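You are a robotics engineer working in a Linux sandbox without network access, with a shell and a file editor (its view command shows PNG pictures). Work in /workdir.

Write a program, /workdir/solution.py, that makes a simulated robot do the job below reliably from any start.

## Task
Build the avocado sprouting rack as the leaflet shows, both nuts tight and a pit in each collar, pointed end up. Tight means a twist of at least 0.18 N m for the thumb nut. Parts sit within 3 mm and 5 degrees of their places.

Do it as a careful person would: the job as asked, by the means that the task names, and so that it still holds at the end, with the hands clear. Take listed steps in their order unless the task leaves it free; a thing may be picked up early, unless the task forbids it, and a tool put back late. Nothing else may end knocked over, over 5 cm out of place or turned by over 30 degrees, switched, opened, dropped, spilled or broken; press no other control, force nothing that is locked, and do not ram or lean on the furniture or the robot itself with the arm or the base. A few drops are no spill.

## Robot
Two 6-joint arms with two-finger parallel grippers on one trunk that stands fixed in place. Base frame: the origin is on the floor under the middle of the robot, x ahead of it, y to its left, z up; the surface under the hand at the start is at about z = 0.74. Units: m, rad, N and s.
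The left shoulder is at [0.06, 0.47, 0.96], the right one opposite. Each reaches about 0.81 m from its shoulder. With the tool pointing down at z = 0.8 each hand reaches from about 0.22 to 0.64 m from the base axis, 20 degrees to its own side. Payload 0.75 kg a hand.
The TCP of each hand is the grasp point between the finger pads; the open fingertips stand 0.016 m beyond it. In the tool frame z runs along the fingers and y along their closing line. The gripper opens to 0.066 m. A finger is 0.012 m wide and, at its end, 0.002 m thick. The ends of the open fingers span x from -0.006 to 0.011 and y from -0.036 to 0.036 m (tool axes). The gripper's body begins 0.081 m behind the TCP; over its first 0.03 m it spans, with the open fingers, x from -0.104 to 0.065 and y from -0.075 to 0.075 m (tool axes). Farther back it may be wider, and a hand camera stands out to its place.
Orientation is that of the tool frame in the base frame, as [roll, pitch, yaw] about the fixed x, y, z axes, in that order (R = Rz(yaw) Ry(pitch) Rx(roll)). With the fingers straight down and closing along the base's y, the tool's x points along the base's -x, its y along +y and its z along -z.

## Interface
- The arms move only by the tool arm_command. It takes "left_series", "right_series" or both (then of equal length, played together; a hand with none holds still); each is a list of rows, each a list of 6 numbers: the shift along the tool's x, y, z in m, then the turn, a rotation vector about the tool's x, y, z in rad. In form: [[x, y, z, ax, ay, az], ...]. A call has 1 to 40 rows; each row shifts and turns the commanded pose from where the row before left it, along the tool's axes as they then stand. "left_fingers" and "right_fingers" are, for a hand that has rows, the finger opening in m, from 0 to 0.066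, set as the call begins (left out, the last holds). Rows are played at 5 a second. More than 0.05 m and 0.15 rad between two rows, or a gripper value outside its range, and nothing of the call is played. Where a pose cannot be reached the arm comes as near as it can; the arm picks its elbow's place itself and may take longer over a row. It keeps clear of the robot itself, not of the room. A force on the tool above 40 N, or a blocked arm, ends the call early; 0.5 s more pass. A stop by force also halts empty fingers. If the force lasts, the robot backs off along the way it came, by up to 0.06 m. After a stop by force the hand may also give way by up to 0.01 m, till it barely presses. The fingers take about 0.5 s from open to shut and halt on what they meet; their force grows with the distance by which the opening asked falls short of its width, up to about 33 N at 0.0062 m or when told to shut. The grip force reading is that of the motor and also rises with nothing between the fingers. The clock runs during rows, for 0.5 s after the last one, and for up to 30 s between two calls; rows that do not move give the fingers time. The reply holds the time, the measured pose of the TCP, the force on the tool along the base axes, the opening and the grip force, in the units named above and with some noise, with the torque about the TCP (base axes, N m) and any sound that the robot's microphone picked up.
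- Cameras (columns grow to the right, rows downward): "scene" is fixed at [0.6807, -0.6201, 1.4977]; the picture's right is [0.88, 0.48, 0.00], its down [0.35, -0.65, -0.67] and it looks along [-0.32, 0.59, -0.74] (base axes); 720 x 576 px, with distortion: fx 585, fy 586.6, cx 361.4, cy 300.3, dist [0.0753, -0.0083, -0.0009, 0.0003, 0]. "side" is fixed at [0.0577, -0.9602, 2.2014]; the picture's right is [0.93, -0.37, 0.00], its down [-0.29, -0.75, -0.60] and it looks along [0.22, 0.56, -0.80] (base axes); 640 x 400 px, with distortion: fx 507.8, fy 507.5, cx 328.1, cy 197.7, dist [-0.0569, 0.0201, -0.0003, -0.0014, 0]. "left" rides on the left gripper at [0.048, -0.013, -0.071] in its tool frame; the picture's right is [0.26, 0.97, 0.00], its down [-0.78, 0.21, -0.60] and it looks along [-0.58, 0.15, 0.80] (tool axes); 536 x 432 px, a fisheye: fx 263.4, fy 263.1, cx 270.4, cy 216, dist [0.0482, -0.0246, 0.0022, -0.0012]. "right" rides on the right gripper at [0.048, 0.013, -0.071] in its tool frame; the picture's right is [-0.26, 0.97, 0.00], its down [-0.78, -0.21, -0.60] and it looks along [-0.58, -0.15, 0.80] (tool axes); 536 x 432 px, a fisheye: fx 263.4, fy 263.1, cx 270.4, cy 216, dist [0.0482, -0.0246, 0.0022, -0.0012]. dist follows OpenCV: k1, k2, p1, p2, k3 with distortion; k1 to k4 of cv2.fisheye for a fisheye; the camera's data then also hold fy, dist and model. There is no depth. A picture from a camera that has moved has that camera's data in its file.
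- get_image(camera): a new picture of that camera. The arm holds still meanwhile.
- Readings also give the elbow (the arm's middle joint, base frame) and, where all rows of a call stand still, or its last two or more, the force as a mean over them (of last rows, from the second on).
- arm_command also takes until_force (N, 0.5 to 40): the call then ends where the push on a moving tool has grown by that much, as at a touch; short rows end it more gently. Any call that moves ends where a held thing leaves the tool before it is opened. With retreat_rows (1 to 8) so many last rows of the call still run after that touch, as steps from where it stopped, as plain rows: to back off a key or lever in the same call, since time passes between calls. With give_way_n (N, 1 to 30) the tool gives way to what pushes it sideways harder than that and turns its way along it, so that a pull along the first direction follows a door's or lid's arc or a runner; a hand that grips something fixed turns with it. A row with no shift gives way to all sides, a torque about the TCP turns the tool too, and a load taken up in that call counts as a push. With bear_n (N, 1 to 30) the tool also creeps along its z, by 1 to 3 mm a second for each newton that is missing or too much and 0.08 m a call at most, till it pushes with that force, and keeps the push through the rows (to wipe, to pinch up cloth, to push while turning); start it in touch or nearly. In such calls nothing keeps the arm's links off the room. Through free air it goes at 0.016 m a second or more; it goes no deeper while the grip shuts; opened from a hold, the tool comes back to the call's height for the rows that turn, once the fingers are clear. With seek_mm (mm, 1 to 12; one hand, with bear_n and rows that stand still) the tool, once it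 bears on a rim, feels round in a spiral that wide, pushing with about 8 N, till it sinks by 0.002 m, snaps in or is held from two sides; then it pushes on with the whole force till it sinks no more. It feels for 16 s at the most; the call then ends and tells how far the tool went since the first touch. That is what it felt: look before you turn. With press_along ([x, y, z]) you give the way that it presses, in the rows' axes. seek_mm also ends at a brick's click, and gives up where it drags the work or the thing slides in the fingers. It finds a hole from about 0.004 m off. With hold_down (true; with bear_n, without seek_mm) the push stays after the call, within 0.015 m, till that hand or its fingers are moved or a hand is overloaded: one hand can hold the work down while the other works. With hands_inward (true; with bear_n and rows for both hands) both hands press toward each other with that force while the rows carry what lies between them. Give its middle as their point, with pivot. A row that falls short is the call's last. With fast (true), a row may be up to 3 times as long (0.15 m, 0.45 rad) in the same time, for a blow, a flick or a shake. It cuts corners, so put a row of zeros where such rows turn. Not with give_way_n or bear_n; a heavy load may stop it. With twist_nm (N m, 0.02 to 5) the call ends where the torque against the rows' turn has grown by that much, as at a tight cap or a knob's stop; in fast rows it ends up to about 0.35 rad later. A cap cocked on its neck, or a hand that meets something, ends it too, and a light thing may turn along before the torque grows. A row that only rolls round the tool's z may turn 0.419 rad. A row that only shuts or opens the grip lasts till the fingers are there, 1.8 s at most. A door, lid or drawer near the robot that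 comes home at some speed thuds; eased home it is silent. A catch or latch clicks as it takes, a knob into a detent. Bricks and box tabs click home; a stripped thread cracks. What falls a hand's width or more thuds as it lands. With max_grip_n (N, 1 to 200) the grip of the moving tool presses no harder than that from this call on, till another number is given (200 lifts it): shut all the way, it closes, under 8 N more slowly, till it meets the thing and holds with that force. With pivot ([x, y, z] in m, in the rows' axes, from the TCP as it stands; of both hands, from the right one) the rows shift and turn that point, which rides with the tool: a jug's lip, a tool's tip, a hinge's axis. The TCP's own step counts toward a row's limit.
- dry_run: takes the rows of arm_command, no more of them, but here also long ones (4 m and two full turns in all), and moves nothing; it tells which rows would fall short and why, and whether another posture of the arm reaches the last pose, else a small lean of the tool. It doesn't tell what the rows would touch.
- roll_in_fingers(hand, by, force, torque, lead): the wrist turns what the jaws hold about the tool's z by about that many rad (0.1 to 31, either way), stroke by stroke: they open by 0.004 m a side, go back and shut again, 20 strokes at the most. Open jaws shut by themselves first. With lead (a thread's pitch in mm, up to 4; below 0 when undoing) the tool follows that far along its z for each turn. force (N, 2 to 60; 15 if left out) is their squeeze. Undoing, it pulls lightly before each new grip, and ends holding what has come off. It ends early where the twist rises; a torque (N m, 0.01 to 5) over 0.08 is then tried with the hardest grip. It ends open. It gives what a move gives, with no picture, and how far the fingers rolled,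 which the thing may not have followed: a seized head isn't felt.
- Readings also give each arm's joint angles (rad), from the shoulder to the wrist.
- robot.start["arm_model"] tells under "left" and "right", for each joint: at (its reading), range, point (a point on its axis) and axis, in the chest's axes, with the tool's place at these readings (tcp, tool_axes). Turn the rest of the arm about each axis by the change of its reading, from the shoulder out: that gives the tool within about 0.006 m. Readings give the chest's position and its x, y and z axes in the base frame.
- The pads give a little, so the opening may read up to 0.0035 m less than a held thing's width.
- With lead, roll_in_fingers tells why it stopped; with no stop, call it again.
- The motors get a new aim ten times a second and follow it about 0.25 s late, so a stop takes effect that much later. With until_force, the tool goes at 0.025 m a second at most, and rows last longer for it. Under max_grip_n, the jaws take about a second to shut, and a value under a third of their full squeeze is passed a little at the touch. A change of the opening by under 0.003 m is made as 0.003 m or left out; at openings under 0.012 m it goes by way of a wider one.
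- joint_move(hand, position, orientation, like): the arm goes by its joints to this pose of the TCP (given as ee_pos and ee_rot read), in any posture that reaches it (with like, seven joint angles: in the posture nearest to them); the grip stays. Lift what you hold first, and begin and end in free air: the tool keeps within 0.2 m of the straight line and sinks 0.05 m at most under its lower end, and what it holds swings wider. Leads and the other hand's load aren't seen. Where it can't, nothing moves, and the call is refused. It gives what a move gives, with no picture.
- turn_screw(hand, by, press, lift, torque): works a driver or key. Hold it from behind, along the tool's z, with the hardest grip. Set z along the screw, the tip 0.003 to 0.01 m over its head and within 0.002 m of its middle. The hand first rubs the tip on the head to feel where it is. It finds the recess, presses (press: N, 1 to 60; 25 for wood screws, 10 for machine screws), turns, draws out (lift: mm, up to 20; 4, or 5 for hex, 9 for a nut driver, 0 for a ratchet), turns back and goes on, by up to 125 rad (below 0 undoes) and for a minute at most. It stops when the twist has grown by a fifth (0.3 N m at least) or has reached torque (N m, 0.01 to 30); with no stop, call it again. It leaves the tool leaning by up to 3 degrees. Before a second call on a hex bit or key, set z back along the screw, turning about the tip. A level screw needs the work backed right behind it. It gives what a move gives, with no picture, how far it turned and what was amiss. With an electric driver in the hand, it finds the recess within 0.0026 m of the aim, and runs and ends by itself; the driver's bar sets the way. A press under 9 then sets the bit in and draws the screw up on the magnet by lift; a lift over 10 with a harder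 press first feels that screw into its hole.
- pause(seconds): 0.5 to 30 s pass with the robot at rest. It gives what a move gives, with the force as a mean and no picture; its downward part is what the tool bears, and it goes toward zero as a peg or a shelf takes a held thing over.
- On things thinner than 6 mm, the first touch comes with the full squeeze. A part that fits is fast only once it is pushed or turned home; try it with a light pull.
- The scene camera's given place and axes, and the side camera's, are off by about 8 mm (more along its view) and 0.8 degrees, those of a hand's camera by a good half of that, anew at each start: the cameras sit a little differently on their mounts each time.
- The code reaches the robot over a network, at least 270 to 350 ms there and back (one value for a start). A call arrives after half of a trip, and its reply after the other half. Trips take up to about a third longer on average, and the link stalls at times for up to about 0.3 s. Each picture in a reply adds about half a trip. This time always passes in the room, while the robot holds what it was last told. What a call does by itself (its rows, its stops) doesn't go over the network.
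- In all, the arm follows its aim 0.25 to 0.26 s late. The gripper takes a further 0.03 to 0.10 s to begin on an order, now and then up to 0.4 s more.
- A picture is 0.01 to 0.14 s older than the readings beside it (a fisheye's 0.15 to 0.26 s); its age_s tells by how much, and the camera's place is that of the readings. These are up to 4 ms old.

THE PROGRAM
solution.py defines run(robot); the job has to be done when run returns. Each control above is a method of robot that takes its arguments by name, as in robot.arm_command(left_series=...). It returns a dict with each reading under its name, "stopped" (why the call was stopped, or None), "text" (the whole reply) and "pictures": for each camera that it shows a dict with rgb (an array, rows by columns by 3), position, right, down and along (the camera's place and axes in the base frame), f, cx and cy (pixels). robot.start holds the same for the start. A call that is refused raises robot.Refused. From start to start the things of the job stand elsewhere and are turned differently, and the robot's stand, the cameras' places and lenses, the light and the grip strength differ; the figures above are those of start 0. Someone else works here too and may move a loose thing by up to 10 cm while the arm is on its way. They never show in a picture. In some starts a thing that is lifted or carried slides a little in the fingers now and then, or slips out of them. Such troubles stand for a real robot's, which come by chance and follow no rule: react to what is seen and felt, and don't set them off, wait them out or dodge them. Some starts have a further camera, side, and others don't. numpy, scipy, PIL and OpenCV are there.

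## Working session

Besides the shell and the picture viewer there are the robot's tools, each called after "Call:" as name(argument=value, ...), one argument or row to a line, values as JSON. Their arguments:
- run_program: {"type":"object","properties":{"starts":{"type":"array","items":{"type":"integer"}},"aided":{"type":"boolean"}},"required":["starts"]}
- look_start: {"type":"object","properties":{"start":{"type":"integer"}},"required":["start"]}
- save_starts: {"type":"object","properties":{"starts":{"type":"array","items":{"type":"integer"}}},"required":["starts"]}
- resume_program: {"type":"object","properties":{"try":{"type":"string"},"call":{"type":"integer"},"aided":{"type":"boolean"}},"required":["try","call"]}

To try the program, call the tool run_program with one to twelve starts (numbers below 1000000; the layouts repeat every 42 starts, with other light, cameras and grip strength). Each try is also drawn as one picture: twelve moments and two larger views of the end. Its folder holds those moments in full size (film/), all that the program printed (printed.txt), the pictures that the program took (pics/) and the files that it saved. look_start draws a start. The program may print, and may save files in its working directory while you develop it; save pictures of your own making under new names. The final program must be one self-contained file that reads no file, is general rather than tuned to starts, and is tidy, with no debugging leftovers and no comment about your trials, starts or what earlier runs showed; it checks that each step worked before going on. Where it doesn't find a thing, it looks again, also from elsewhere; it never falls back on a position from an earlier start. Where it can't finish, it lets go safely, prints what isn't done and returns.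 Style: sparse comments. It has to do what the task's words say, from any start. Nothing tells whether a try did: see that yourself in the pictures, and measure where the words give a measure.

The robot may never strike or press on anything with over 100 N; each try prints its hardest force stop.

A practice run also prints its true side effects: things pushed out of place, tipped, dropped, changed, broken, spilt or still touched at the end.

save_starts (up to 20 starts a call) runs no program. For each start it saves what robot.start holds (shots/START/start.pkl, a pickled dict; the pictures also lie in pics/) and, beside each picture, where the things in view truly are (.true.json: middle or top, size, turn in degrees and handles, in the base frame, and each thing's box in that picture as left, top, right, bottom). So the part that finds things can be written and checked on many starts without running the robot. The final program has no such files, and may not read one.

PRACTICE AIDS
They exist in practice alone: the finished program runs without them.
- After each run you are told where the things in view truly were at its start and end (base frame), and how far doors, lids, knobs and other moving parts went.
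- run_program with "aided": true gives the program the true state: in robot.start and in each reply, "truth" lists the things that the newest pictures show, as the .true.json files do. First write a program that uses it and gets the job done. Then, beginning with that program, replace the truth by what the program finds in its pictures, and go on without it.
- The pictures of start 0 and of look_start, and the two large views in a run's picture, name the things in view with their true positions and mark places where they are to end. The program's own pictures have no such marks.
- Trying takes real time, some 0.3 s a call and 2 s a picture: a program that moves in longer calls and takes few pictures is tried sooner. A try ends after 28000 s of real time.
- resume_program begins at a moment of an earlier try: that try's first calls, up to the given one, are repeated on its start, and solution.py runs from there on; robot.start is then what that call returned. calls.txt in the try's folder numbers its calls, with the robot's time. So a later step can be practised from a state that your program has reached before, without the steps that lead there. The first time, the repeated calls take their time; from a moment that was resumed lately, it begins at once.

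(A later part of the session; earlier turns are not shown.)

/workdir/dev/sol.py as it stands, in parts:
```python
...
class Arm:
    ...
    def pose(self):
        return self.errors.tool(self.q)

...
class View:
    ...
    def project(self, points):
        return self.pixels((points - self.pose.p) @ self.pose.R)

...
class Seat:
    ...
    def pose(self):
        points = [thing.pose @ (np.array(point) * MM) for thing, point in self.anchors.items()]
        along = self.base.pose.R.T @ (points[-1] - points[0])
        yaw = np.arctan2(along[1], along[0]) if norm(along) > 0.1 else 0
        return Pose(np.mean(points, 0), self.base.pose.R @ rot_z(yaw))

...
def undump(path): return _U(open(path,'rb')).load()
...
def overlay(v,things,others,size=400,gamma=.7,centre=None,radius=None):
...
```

```bash
cd /workdir; grep -v "settled\|route" runs/027_start2/out.txt | cut -c1-200
```

```text
--- checkpoint 68 t=159.1 real=123
pick post by right cost 4.2 tilt 0 heading -1
      fit#71 post 0.61/98/0.91 [-0.6 1.2 0.9] [0.3 0.1 0.1]
    shut 0.0189 32.9
  deliver post by right to [310.  -0. 740.] cost 4.1
      fit#77 post 0.53/132/0.30 [-0.2 -0.2 -0.1] [-0.4 0.1 0.4]
    sunk to -2: [-0.9 -0.   1. ] [-1.5, -2.8, 5.9]
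      fit#84 post 0.66/136/0.41 [-0.4 -1.5 0.3] [-0.2 -0.7 -0.8]
  placed off [ 0.2 -1.7  0.3] [-0.2 -0.7 -0.8]
--- checkpoint 84 t=214.4 real=158
pick post by left cost 0.1 tilt 0 heading -88
      fit#87 post 0.78/103/0.67 [-1.4 2.5 -0.3] [0.2 0.3 0.8]
    shut 0.0189 33.4
  deliver post by left to [476. 221. 747.] cost 0.0
      fit#99 base 0.48/482/0.88 [0.7 1.1 -0.7] [0.0 -0.0 -0.1] | post 0.67/235/0.55 [0.0 -0.2 0.2] [0.4 0.3 0.8]
      fit#105 base 0.49/479/0.86 [-0.2 -0.2 0.0] [-0.0 0.0 -0.0] | post 0.66/236/0.60 [-0.1 -0.0 0.1] [0.0 -0.0 0.4]
    sunk to 8: [-0.1  0.7  1.6] [0.8, -1.6, 2.4]
    sunk to -2: [0.3 0.3 1.1] [-0.9, 2.5, 5.9]
      fit#113 base 0.44/460/0.85 [-0.3 -0.0 0.5] [0.0 0.0 0.2] | post 0.71/196/0.58 [-0.1 0.1 0.4] [0.2 0.0 -0.1]
    gap [0.7]
      fit#118 base 0.47/461/0.91 [1.0 0.2 0.0] [0.0 0.0 -0.2] | post 0.69/254/0.66 [1.3 0.2 0.8] [0.2 -0.2 -1.5]
  placed off [-0.   0.2  0.8] [ 0.2 -0.2 -1.4]
--- checkpoint 118 t=284.7 real=212
pick post by right cost 0.5 tilt 10 heading -1
      fit#121 post 0.58/136/0.85 [-0.6 1.1 1.2] [-0.1 -0.2 0.6]
    shut 0.0189 32.6
  deliver post by right to [492. -82. 747.] cost 0.4
      fit#131 base 0.50/471/0.76 [-1.2 -0.8 0.2] [-0.0 -0.0 0.2] | post 0.56/222/0.57 [-0.1 -0.0 -0.9] [0.1 0.9 0.7]
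      fit#137 base 0.53/462/0.75 [-0.1 0.2 0.0] [-0.0 0.0 0.0] | post 0.58/224/0.56 [-0.3 0.0 0.2] [0.2 -0.3 -0.2]
    sunk to 8: [-0.5 -0.2  0.3] [0.9, 0.8, 1.2]
    sunk to -2: [-0.5 -0.1  3.5] [-0.2, 0.1, 8.5]
      fit#150 base 0.49/447/0.75 [-0.1 -0.1 0.2] [0.0 0.0 -0.1] | post 0.59/189/0.54 [-0.5 -0.0 -2.1] [0.0 -1.3 -0.2]
    gap [1.5]
      fit#155 base 0.56/448/0.75 [-0.1 -0.1 -0.0] [-0.0 0.0 -0.1] | post 0.67/287/0.76 [-1.1 -0.2 1.3] [0.2 -0.6 -0.8]
  placed off [-0.2  0.1  1.3] [ 0.2 -0.7 -0.7]
--- checkpoint 155 t=355.7 real=273
pick rail by left cost 5.7 tilt 25 heading -1
      fit#158 rail 0.85/244/0.82 [-0.0 0.7 -0.1] [-0.0 -0.0 0.1]
    shut 0.0211 33.4
  deliver rail by left to [483.  69. 824.] cost 0.6
      fit#168 post 0.87/101/0.68 [1.0 0.2 -0.0] [-0.1 0.1 -0.1] | post 0.71/147/0.77 [0.9 0.3 -0.4] [-0.1 0.1 0.7] | rail 0.81/477/0.86 [1.1 0.1 0.1] [0.0 -1.0 0.2]
      fit#172 post 0.89/94/0.61 [0.1 0.1 -0.2] [-0.1 0.1 0.1] | post 0.73/137/0.72 [0.2 0.4 -0.7] [-0.0 0.3 -0.5] | rail 0.83/481/0.84 [-0.2 0.0 0.1] [-0.0 0.1 -0.0]
    sunk to 15: [-1.7 -0.6  3.5] [0.0, 0.1, 1.3]
    sunk to -2: [-1.  -0.1  0.8] [0.5, -0.5, 0.9]
      fit#184 post 0.78/82/0.39 [-0.3 0.3 -0.2] [-0.1 -0.2 0.8] | post 0.76/98/0.67 [-0.1 -0.1 0.3] [-0.3 -0.1 -0.1] | rail 0.83/478/0.86 [-0.1 -0.0 -0.4] [0.3 -0.5 -0.1]
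    gap [0.3 0.9]
      fit#189 post 0.78/68/0.37 [0.1 -0.1 0.4] [-0.2 0.1 -0.0] | post 0.75/97/0.68 [0.3 -0.1 0.0] [-0.0 0.3 -0.2] | rail 0.85/479/0.88 [-0.6 -0.5 0.1] [0.1 -0.6 0.0]
  placed off [-0.8 -0.4 -0.1] [ 0.1 -0.6 -0. ]
--- checkpoint 189 t=420.8 real=331
pick nut by right cost 4.9 tilt 0 heading 31
      fit#192 nut 0.75/97/0.81 [-0.2 0.1 -0.3] [0.0 -0.2 -0.0]
    shut 0.0254 12.4
  deliver nut by right to [318. -25. 740.] cost 4.8
      fit#202 nut 0.62/80/0.27 [0.7 0.4 -0.0] [0.9 -0.9 0.0]
    sunk to -2: [ 0.9  1.8 -0.7] [-2.4, -3.1, 0.7]
      fit#209 nut 0.63/98/0.51 [0.7 1.9 -0.5] [1.4 -2.3 -0.6]
  placed off [ 1.1  2.1 -0.5] [ 1.4 -2.3 -0.6]
--- checkpoint 209 t=462.1 real=364
pick nut by left cost 1.1 tilt 10 heading -103
      fit#212 nut 0.75/97/0.80 [-1.6 1.2 0.9] [0.0 -0.0 0.2]
    shut 0.0254 12.5
  deliver nut by left to [477. 222. 841.] cost 0.1
      fit#226 post 0.78/134/0.61 [-0.3 0.3 0.1] [0.1 0.1 -0.0] | nut 0.79/136/0.55 [-0.4 0.2 0.4] [-0.5 0.7 0.2]
      fit#232 post 0.75/136/0.64 [-0.0 0.1 0.4] [-0.0 0.2 -0.0] | nut 0.80/133/0.57 [0.2 -0.1 -0.2] [-0.2 -0.2 0.0]
    sunk to -2: [-1.4  0.9 -0.3] [1.0, -0.3, 2.5]
      fit#239 post 0.80/122/0.62 [0.3 -0.0 -0.2] [0.1 -0.5 0.4] | nut 0.80/133/0.52 [-0.0 -0.0 -0.1] [0.4 1.2 -0.1]
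    gap [-0.5]
      fit#244 post 0.81/112/0.66 [0.3 -0.2 -0.2] [0.1 0.1 -0.0] | nut 0.74/187/0.88 [0.1 -0.4 -0.5] [0.3 1.9 1.1]
  placed off [-0.6 -0.1 -0.3] [0.3 1.9 1.1]
--- checkpoint 244 t=532.1 real=422
tighten by left tilt 0 arc 260
      fit#247 nut 0.64/94/0.93 [0.6 1.6 0.3] [-0.2 -0.2 0.2]
    shut 0.0248 12.6
    stroke False False [0.03, 0.09, 0.08] [2.3, -1.0, 1.5] [ 0.4 -1.2 -0.3]
      fit#259 nut 0.63/104/0.94 [-0.1 -0.5 0.0] [-0.4 -0.2 0.1]
    height [ 0.1 -0.9 92.3]
    shut 0.0253 12.2
    stroke False False [0.01, 0.04, 0.03] [3.4, -2.3, 0.4] [ 0.2 -1.3  0. ]
      fit#264 nut 0.67/104/0.95 [0.1 0.1 -0.0] [-0.5 -0.3 0.1]
    height [-0.1 -1.  91.6]
    shut 0.0253 12.3
    stroke False False [-0.01, 0.03, 0.01] [2.8, -1.4, 0.2] [-0.3 -1.  -0.5]
      fit#269 nut 0.68/104/0.94 [-0.0 -0.2 -0.0] [-0.3 -0.1 0.0]
    height [-0.  -0.7 90.8]
    shut 0.025 12.3
    stroke False False [-0.07, -0.03, 0.01] [2.5, -2.4, 0.3] [ 0.1 -1.1 -0.2]
      fit#274 nut 0.68/104/0.94 [0.1 0.2 0.0] [-0.3 -0.1 -0.1]
    height [-0.1 -0.9 90.1]
    shut 0.0254 12.2
    stroke False False [-0.07, -0.11, 0.05] [2.9, -2.3, -0.6] [ 0.7 -0.6 -0.5]
      fit#280 nut 0.68/105/0.95 [0.0 -0.2 -0.0] [-0.1 -0.1 0.1]
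    height [-0.2 -0.7 89.4]
    shut 0.025 12.7
    stroke False False [-0.07, -0.13, 0.06] [2.5, -2.5, 0.7] [ 0.5 -0.2 -0.5]
      fit#285 nut 0.69/105/0.93 [0.0 -0.1 -0.0] [-0.1 -0.1 -0.0]
    height [-0.2 -0.6 88.7]
    shut 0.0253 12.6
    stroke False False [0.03, 0.01, 0.04] [3.6, -2.3, 2.5] [ 0.4 -0.6  1.7]
      fit#293 nut 0.68/105/0.94 [-0.1 0.5 0.0] [-0.1 -0.1 0.0]
    height [-0.1 -1.1 88. ]
    shut 0.0253 12.6
    stroke False False [-0.04, -0.08, 0.06] [2.5, -2.7, 0.7] [ 0.  -0.3  0.9]
      fit#301 nut 0.68/105/0.94 [0.1 -0.3 -0.0] [-0.1 -0.2 -0.0]
    height [-0.2 -0.8 87.2]
    shut 0.0248 12.5
   [#306 arm_command] stopped in row 7 (left hand): the torque grew by the amount asked; the commanded pose is now the measured one ['stopped in row 7 (left hand): the torque grew by the amount asked;
    stroke True False [-0.05, 0.02, -0.14] [2.5, 0.2, 0.5] [-1.1  0.7  0.3]
      fit#309 nut 0.70/105/0.94 [0.2 -0.2 -0.0] [-0.0 -0.1 0.0]
    height [-0.4 -0.5 87. ]
    shut 0.025 33.1
   [#312 arm_command] stopped in row 16 (left hand): the torque grew by the amount asked; the commanded pose is now the measured one ['stopped in row 16 (left hand): the torque grew by the amount aske
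    stroke True True [0.19, 0.09, -0.01] [0.6, -1.1, 1.0] [ 1.9  0.8 -0.6]
      fit#316 nut 0.66/209/0.80 [-0.4 0.2 -0.2] [-0.1 -0.0 -0.2]
    height [ 0.1 -0.8 86.8]
--- checkpoint 318 t=718.8 real=608
pick nut by right cost 0.2 tilt 10 heading 74
      fit#321 nut 0.66/100/0.46 [-1.1 -0.2 0.8] [-0.2 0.1 -0.1]
    shut 0.0248 13.5
  deliver nut by right to [491. -82. 841.] cost 0.1
      fit#336 post 0.71/86/0.27 [-1.4 -1.4 0.7] [0.2 -0.5 0.4] | nut 0.70/133/0.43 [0.6 0.6 0.1] [-1.1 0.9 0.6]
      fit#342 post 0.68/94/0.29 [-0.3 -0.1 1.1] [0.4 -0.4 -0.2] | nut 0.73/135/0.38 [-0.0 -0.0 0.1] [0.2 0.2 0.3]
    sunk to -2: [ 0.5 -0.1  2.4] [1.4, 0.3, 10.0]
      fit#354 post 0.68/84/0.42 [1.4 -0.0 -0.2] [0.1 0.7 0.2] | nut 0.74/132/0.38 [-0.2 -0.1 0.4] [0.1 0.2 0.1]
    gap [3.]
      fit#358 post 0.74/92/0.31 [-1.2 0.0 0.9] [-0.0 -0.6 0.3] | nut 0.74/134/0.43 [0.3 0.1 -0.4] [-0.2 -0.6 0.3]
    sunk to -2: [ 0.3 -0.5  2. ] [0.5, -0.4, 7.0]
      fit#370 post 0.72/85/0.41 [0.6 -0.0 -0.7] [-0.2 0.5 -0.8] | nut 0.71/132/0.39 [-0.2 -0.1 0.2] [-0.0 0.2 0.2]
    gap [2.5]
   [#371 arm_command] None ['heard: thud']
      fit#375 post 0.71/79/0.33 [-0.1 0.2 -0.2] [0.0 -0.3 0.1] | nut 0.21/184/0.03 [1.7 0.8 1.3] [2.3 -2.2 -0.2]
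TROUBLE the nut is not where it should be
      fit#389 rail 0.83/698/0.86 [0.1 0.6 0.4] [-0.0 0.0 0.1]
      fit#389 nut 0.21/265/0.12 [6.2 -1.5 -0.0] [0.1 -0.1 -0.5]
   lost nut [490. -84. 843.] 0.20895018579651914 265 0.11724294901449112
      fit#407 base 0.66/672/0.87 [0.1 -0.1 -0.1] [-0.0 -0.0 -0.2]
   found nut [ 376. -105.  733.] 1 0.7280137527460658 0.8045919539393276
      fit#407 rail 0.77/975/0.88 [-0.0 0.1 0.2] [0.0 0.0 0.1]
      fit#407 vase 0.71/373/0.83 [-0.2 0.3 0.5] [-0.1 0.1 -0.2]
      fit#407 vase 0.64/471/0.84 [-0.4 0.3 0.4] [0.0 -0.2 -0.3]
      fit#407 vase 0.67/243/0.78 [-0.0 0.7 0.0] [0.1 -0.0 -0.2]
      fit#407 vase 0.68/347/0.75 [-0.0 0.4 0.2] [-0.1 0.1 -0.1]
      fit#407 nut 0.73/115/0.75 [-0.6 -1.8 0.5] [0.0 -0.0 1.1]
      fit#407 nut 0.73/211/0.88 [0.1 -0.1 -0.3] [-0.1 0.0 -0.1]
--- checkpoint 407 t=907.7 real=756
pick nut by right cost 5.5 tilt 10 heading -41
      fit#410 nut 0.46/100/0.67 [0.3 0.5 0.8] [0.2 0.1 -0.3]
    shut 0.0254 12.9
  deliver nut by right to [489. -83. 842.] cost 0.1
      fit#419 post 0.69/92/0.27 [0.3 -0.1 -0.1] [0.2 -0.2 0.0] | nut 0.54/135/0.43 [-0.1 -0.3 -0.6] [-1.7 1.3 -0.1]
      fit#422 post 0.72/93/0.40 [-0.3 0.2 -0.6] [-0.1 -0.1 -0.3] | nut 0.52/134/0.47 [-0.1 -0.1 0.1] [-0.3 0.3 -0.1]
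    sunk to -2: [-0.4 -0.3 -3.3] [1.8, 1.4, -0.4]
      fit#426 post 0.80/85/0.49 [0.2 0.2 0.1] [-0.0 0.1 0.1] | nut 0.50/135/0.46 [0.1 0.0 0.1] [0.2 -0.7 -0.1]
    gap [-3.5]
      fit#431 post 0.75/75/0.38 [0.2 0.1 -0.2] [-0.2 0.4 0.6] | nut 0.34/182/0.77 [-0.9 0.6 0.6] [1.8 -5.6 -0.9]
TROUBLE the nut is not where it should be
      fit#445 base 0.69/353/0.85 [-0.8 0.2 -0.0] [-0.0 -0.0 0.2]
      fit#445 rail 0.77/701/0.84 [0.9 -0.3 -0.2] [0.0 -0.0 -0.2]
      fit#445 nut 0.28/292/0.62 [2.4 0.1 -0.3] [0.1 -0.0 -0.6]
   lost nut [489. -83. 842.] 0.28087609214929454 292 0.6180526867545479
      fit#463 base 0.64/631/0.86 [0.8 -0.3 -0.1] [0.0 -0.0 -0.2]
      fit#463 rail 0.73/981/0.88 [-0.8 0.4 0.2] [-0.0 0.0 0.2]
      fit#463 vase 0.72/314/0.82 [0.5 -0.2 -0.1] [0.1 -0.1 0.5]
      fit#463 vase 0.66/374/0.80 [0.4 -0.1 -0.1] [-0.0 0.1 0.4]
      fit#463 vase 0.69/282/0.79 [0.3 -0.2 0.1] [0.2 -0.3 0.1]
      fit#463 nut 0.68/86/0.69 [-0.7 0.4 -0.3] [-0.0 0.0 -0.0]
      fit#505 base 0.64/635/0.86 [0.0 0.0 -0.1] [-0.0 -0.0 -0.0]
      fit#505 rail 0.73/979/0.88 [-0.0 -0.0 0.1] [0.0 0.0 0.0]
      fit#505 yellow 0.73/319/0.90 [0.6 -0.4 -0.1] [0.1 -0.1 0.1]
      fit#505 blue 0.77/697/0.89 [0.2 0.3 0.5] [-0.0 0.0 -1.5]
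      fit#505 white 0.77/310/0.92 [-0.1 0.1 -0.0] [0.0 -0.1 0.4]
      fit#505 red 0.79/585/0.93 [0.2 0.1 1.1] [0.1 0.1 -0.4]
      fit#505 pit 0.92/123/0.91 [-0.2 0.1 0.1] [-0.0 0.0 -0.1]
      fit#505 pit 0.90/150/0.77 [-0.2 -0.1 0.2] [-0.0 0.1 -0.1]
      fit#505 pit 0.95/75/0.89 [0.6 0.3 0.1] [-0.0 0.0 -0.0]
      fit#505 pit 0.91/73/0.88 [0.4 0.5 0.3] [-0.1 0.0 0.1]
      fit#505 vase 0.74/651/0.83 [-0.0 0.1 -0.1] [0.1 0.1 -0.5]
      fit#505 vase 0.67/596/0.82 [-0.0 0.0 0.0] [0.1 0.1 0.1]
      fit#505 vase 0.69/248/0.79 [0.0 -0.1 0.1] [-0.1 -0.2 -0.2]
      fit#505 vase 0.69/436/0.80 [-0.1 -0.0 0.3] [0.1 -0.2 0.3]
      fit#505 nut 0.73/252/0.81 [1.0 -0.2 -1.0] [0.2 0.2 -1.7]
--- checkpoint 505 t=1189.8 real=948
TROUBLE no hand can bring a nut to its place
      fit#517 base 0.67/308/0.85 [-0.4 0.8 0.4] [0.0 0.0 0.1]
      fit#517 rail 0.78/725/0.83 [0.7 -0.6 -0.5] [-0.0 0.0 0.0]
      fit#517 vase 0.66/247/0.82 [0.5 -1.0 -0.5] [-0.0 -0.3 0.0]
      fit#535 base 0.64/598/0.88 [-0.0 0.1 0.2] [0.0 -0.0 -0.1]
      fit#535 rail 0.79/977/0.88 [-0.1 -0.0 -0.0] [0.0 0.0 0.1]
      fit#535 vase 0.66/369/0.82 [0.3 -1.2 -0.1] [0.0 -0.1 0.4]
      fit#535 vase 0.67/427/0.84 [0.2 0.0 -0.1] [0.0 0.1 0.3]
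      fit#535 vase 0.71/339/0.78 [0.2 -0.6 0.2] [0.1 0.1 0.5]
      fit#535 vase 0.73/366/0.79 [0.1 -0.8 -0.0] [-0.1 0.3 -0.1]
      fit#535 nut 0.72/186/0.70 [-0.0 -0.6 0.8] [-0.0 -0.0 -0.2]
      fit#578 base 0.64/601/0.88 [0.0 -0.0 -0.1] [0.0 0.0 0.0]
      fit#578 rail 0.79/976/0.88 [-0.1 0.0 0.1] [-0.0 0.0 -0.0]
      fit#578 yellow 0.77/687/0.89 [-0.9 -0.0 0.1] [-0.0 -0.1 0.1]
      fit#578 blue 0.75/690/0.88 [-0.5 -0.6 -0.4] [0.0 0.3 -0.5]
      fit#578 white 0.77/471/0.94 [-0.8 0.2 0.3] [-0.1 -0.1 -0.2]
      fit#578 red 0.77/639/0.93 [-0.6 -0.6 -0.9] [-0.0 0.0 -0.9]
      fit#578 pit 0.90/116/0.89 [1.0 -0.3 -0.1] [-0.0 -0.0 0.2]
      fit#578 pit 0.90/158/0.89 [0.2 0.1 0.3] [-0.0 -0.0 0.1]
      fit#578 pit 0.94/111/0.89 [-0.6 0.6 -0.0] [-0.0 0.0 -0.2]
      fit#578 vase 0.66/712/0.84 [-0.4 1.5 -0.1] [-0.1 0.0 0.4]
      fit#578 vase 0.67/425/0.84 [-0.0 -0.0 0.1] [-0.0 0.0 0.4]
      fit#578 vase 0.68/542/0.81 [-0.2 1.0 0.0] [0.0 -0.0 0.5]
      fit#578 vase 0.70/512/0.79 [-0.3 1.1 -0.2] [-0.2 0.1 0.1]
      fit#578 nut 0.69/251/0.79 [-0.6 0.0 0.5] [0.0 0.1 -0.2]
--- checkpoint 578 t=1433.7 real=1103
TROUBLE no hand can bring a nut to its place
Traceback (most recent call last):
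  File "solution.py", line 1731, in run
    try: job.build()
         ~~~~~~~~~^^
  File "solution.py", line 1658, in build
    raise trouble
  File "solution.py", line 1651, in build
    while self.advance():
          ~~~~~~~~~~~~^^
  File "solution.py", line 1622, in advance
    self.bring(name, seat)
    ~~~~~~~~~~^^^^^^^^^^^^
  File "solution.py", line 1547, in bring
    raise Failed(f"no hand can bring a {name[0]} to its place")
<run_path>.Failed: no hand can bring a nut to its place
```

```bash
cd /workdir; cat dev/ov.py; python3 dev/ov.py 027_start1 434 463 475 502
```

```text
"""ov.py run n1 n2 ... -> tmp/a.png"""
import sys,glob,cv2,numpy as np
d=glob.glob(f'/workdir/runs/{sys.argv[1]}*')[0];T=[]
for n in sys.argv[2:]:
    im=cv2.imread(f'{d}/ov/{n}.jpg')
    for k in range(im.shape[1]//400): t=im[:,400*k:400*k+400].copy();cv2.putText(t,n,(4,18),0,.6,(0,255,255),2);T.append(t)
c=min(4,len(T));T+=[0*T[0]]*(-len(T)%c)
cv2.imwrite('/workdir/tmp/a.png',np.vstack([np.hstack(T[i:i+c]) for i in range(0,len(T),c)]))
```

View /workdir/tmp/a.png

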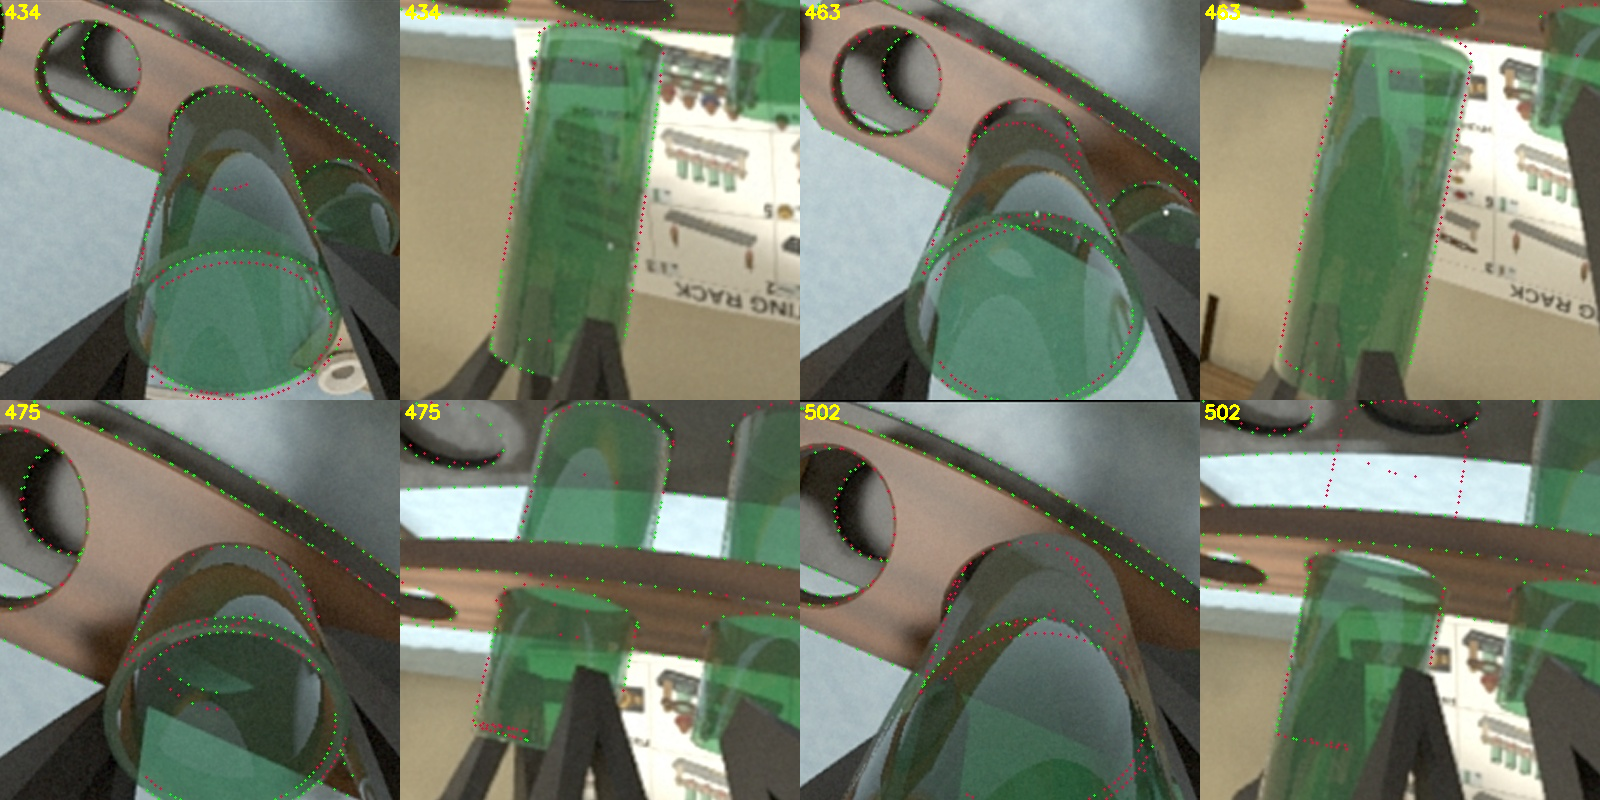

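```bash
cd /workdir; python3 dev/ov.py 027_start2 336 342 354 358 370 375; sed -n '/checkpoint 318/,/TROUBLE/p' runs/027_start2/out.txt | cut -c1-200
```

```text
--- checkpoint 318 t=718.8 real=608
pick nut by right cost 0.2 tilt 10 heading 74
    route left level 0.135 slack 9 rows 24 ways (0, 0)
    route right level 0.135 slack 10 rows 20 ways (0, 0)
      fit#321 nut 0.66/100/0.46 [-1.1 -0.2 0.8] [-0.2 0.1 -0.1]
      settled 2 [-0.9  0.2 -1.3]
      settled 4 [ 0.4 -0.4 -0.3]
    shut 0.0248 13.5
  deliver nut by right to [491. -82. 841.] cost 0.1
    route right level 0.135 slack 2 rows 28 ways (0, 0)
    route left level 0.135 slack 9 rows 33 ways (0, 0)
      fit#336 post 0.71/86/0.27 [-1.4 -1.4 0.7] [0.2 -0.5 0.4] | nut 0.70/133/0.43 [0.6 0.6 0.1] [-1.1 0.9 0.6]
      settled 2 [0.5 0.9 0.1]
      fit#342 post 0.68/94/0.29 [-0.3 -0.1 1.1] [0.4 -0.4 -0.2] | nut 0.73/135/0.38 [-0.0 -0.0 0.1] [0.2 0.2 0.3]
      settled 7 [-0.1  0.5  1.4]
    sunk to -2: [ 0.5 -0.1  2.4] [1.4, 0.3, 10.0]
      fit#354 post 0.68/84/0.42 [1.4 -0.0 -0.2] [0.1 0.7 0.2] | nut 0.74/132/0.38 [-0.2 -0.1 0.4] [0.1 0.2 0.1]
    gap [3.]
      settled 1 [-1.2  0.2 -0.8]
      fit#358 post 0.74/92/0.31 [-1.2 0.0 0.9] [-0.0 -0.6 0.3] | nut 0.74/134/0.43 [0.3 0.1 -0.4] [-0.2 -0.6 0.3]
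      settled 7 [ 0.8 -0.4  1.3]
    sunk to -2: [ 0.3 -0.5  2. ] [0.5, -0.4, 7.0]
      fit#370 post 0.72/85/0.41 [0.6 -0.0 -0.7] [-0.2 0.5 -0.8] | nut 0.71/132/0.39 [-0.2 -0.1 0.2] [-0.0 0.2 0.2]
    gap [2.5]
   [#371 arm_command] None ['heard: thud']
      fit#375 post 0.71/79/0.33 [-0.1 0.2 -0.2] [0.0 -0.3 0.1] | nut 0.21/184/0.03 [1.7 0.8 1.3] [2.3 -2.2 -0.2]
TROUBLE the nut is not where it should be
```

View /workdir/tmp/a.png

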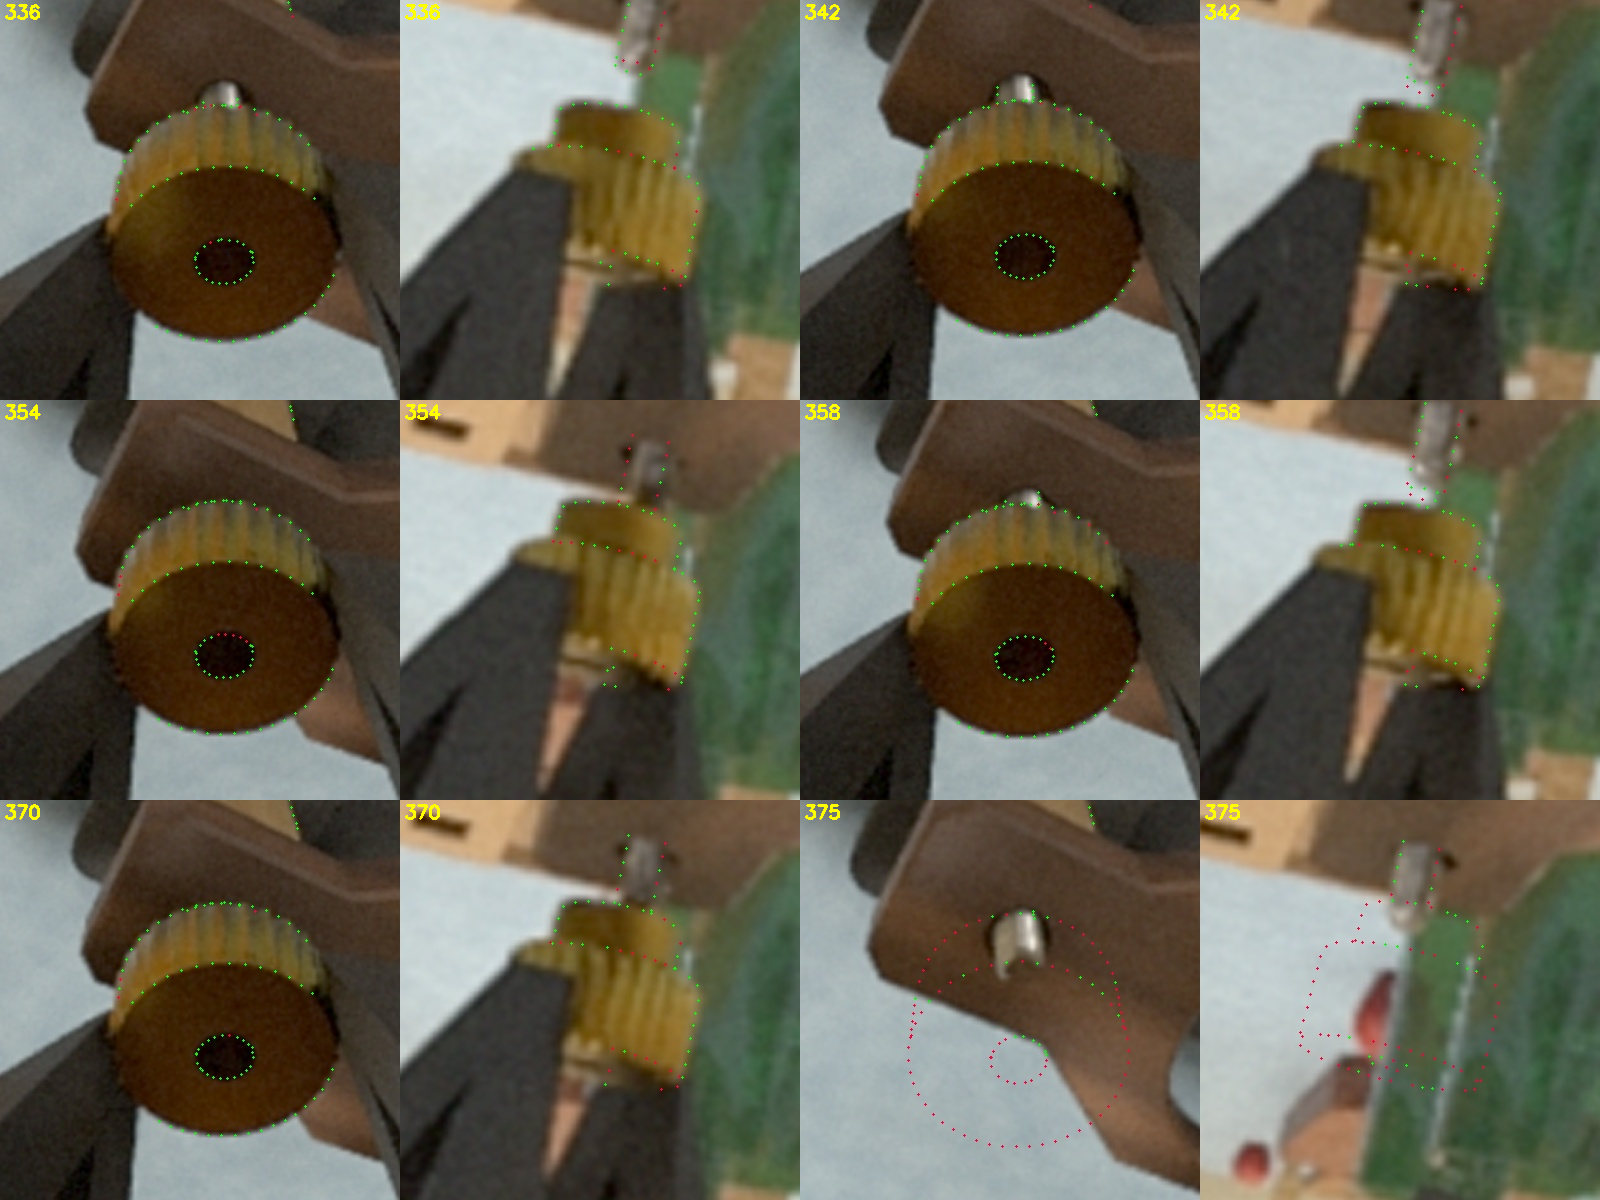

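```bash
cd /workdir; cat dev/offl.py; cat > dev/z1.py <<'E'
from offl import *
import sol
run=sys.argv[1];T=[]
for n in sys.argv[2:]:
    roots,before,W,things=undump(f'/workdir/runs/{run}/ov/{n}.pkl')
    for v in W: v.rgb=v.rgb.astype(np.float32)
    t=list(roots)[-1]
    for v in W[:2]:
        im=overlay(v,[],things,size=640,centre=t.middle,radius=.06) if 0 else None
        c=t.middle;uv=v.project(t.pose@t.shape.hull);lo=uv.min(0)-12;hi=uv.max(0)+12;c=(lo+hi)/2;s=640/(hi-lo).max()
        A=np.float32([[s,0,320-s*c[0]],[0,s,320-s*c[1]]])
        T.append(cv2.warpAffine((255*(v.rgb/255)**.7).astype(np.uint8),A,(640,640),flags=cv2.INTER_CUBIC))
k=len(T)//2
cv2.imwrite('/workdir/tmp/a.png',np.vstack([np.hstack(T[0::2]),np.hstack(T[1::2])])[...,::-1])
E
cd dev; python3 z1.py 027_start1 400 463 475
```

```text
from sol import *
import pickle,time,sys
from util import mont,dots
np.set_printoptions(precision=2,suppress=True,linewidth=180)
def load(run):
    log=pickle.load(open(f'/workdir/runs/{run}/log.pkl','rb'))
    class R_: start=log[0][2]
    rig=Rig(R_);V=[]
    for n,k,r in log:
        if 'left_ee_pos' in r: rig.last=r
        if n=='get_image' and k['camera'] in SIDE: V.append(View(r['pictures'][k['camera']],rig.arms[k['camera']]))
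    return rig,V,log[0][2].get('truth')
def crude_masks(V):
    for h in SIDE:
        W=[v for v in V if v.hand==h and v.width>.064]
        m=(np.percentile([v.rgb.max(2) for v in W[:16]],85,axis=0)>60).astype(np.uint8)
        for v in W: v.free=cv2.erode(m,np.ones((5,5),np.uint8))
def calibrated(run):
    rig,V,truth=load(run)
    S=[v for h in SIDE for v in [v for v in V if v.hand==h and v.width>.064][:16]]
    c=Calibration(S,{h:a.errors for h,a in rig.arms.items()})
    for v in V:
        if v not in S: v.pose=rig.arms[v.hand].errors.camera(v.q);v.mask(rig.arms[v.hand].errors.mount)
    return rig,V,truth,c
def unview(d):
    v=View.__new__(View);v.__dict__.update(d);v.pose=Pose(*d['pose']);v.rgb=np.float32(v.rgb);v.blocked=Thing('hand',gripper(66),Pose([0,0,5]));return v
```

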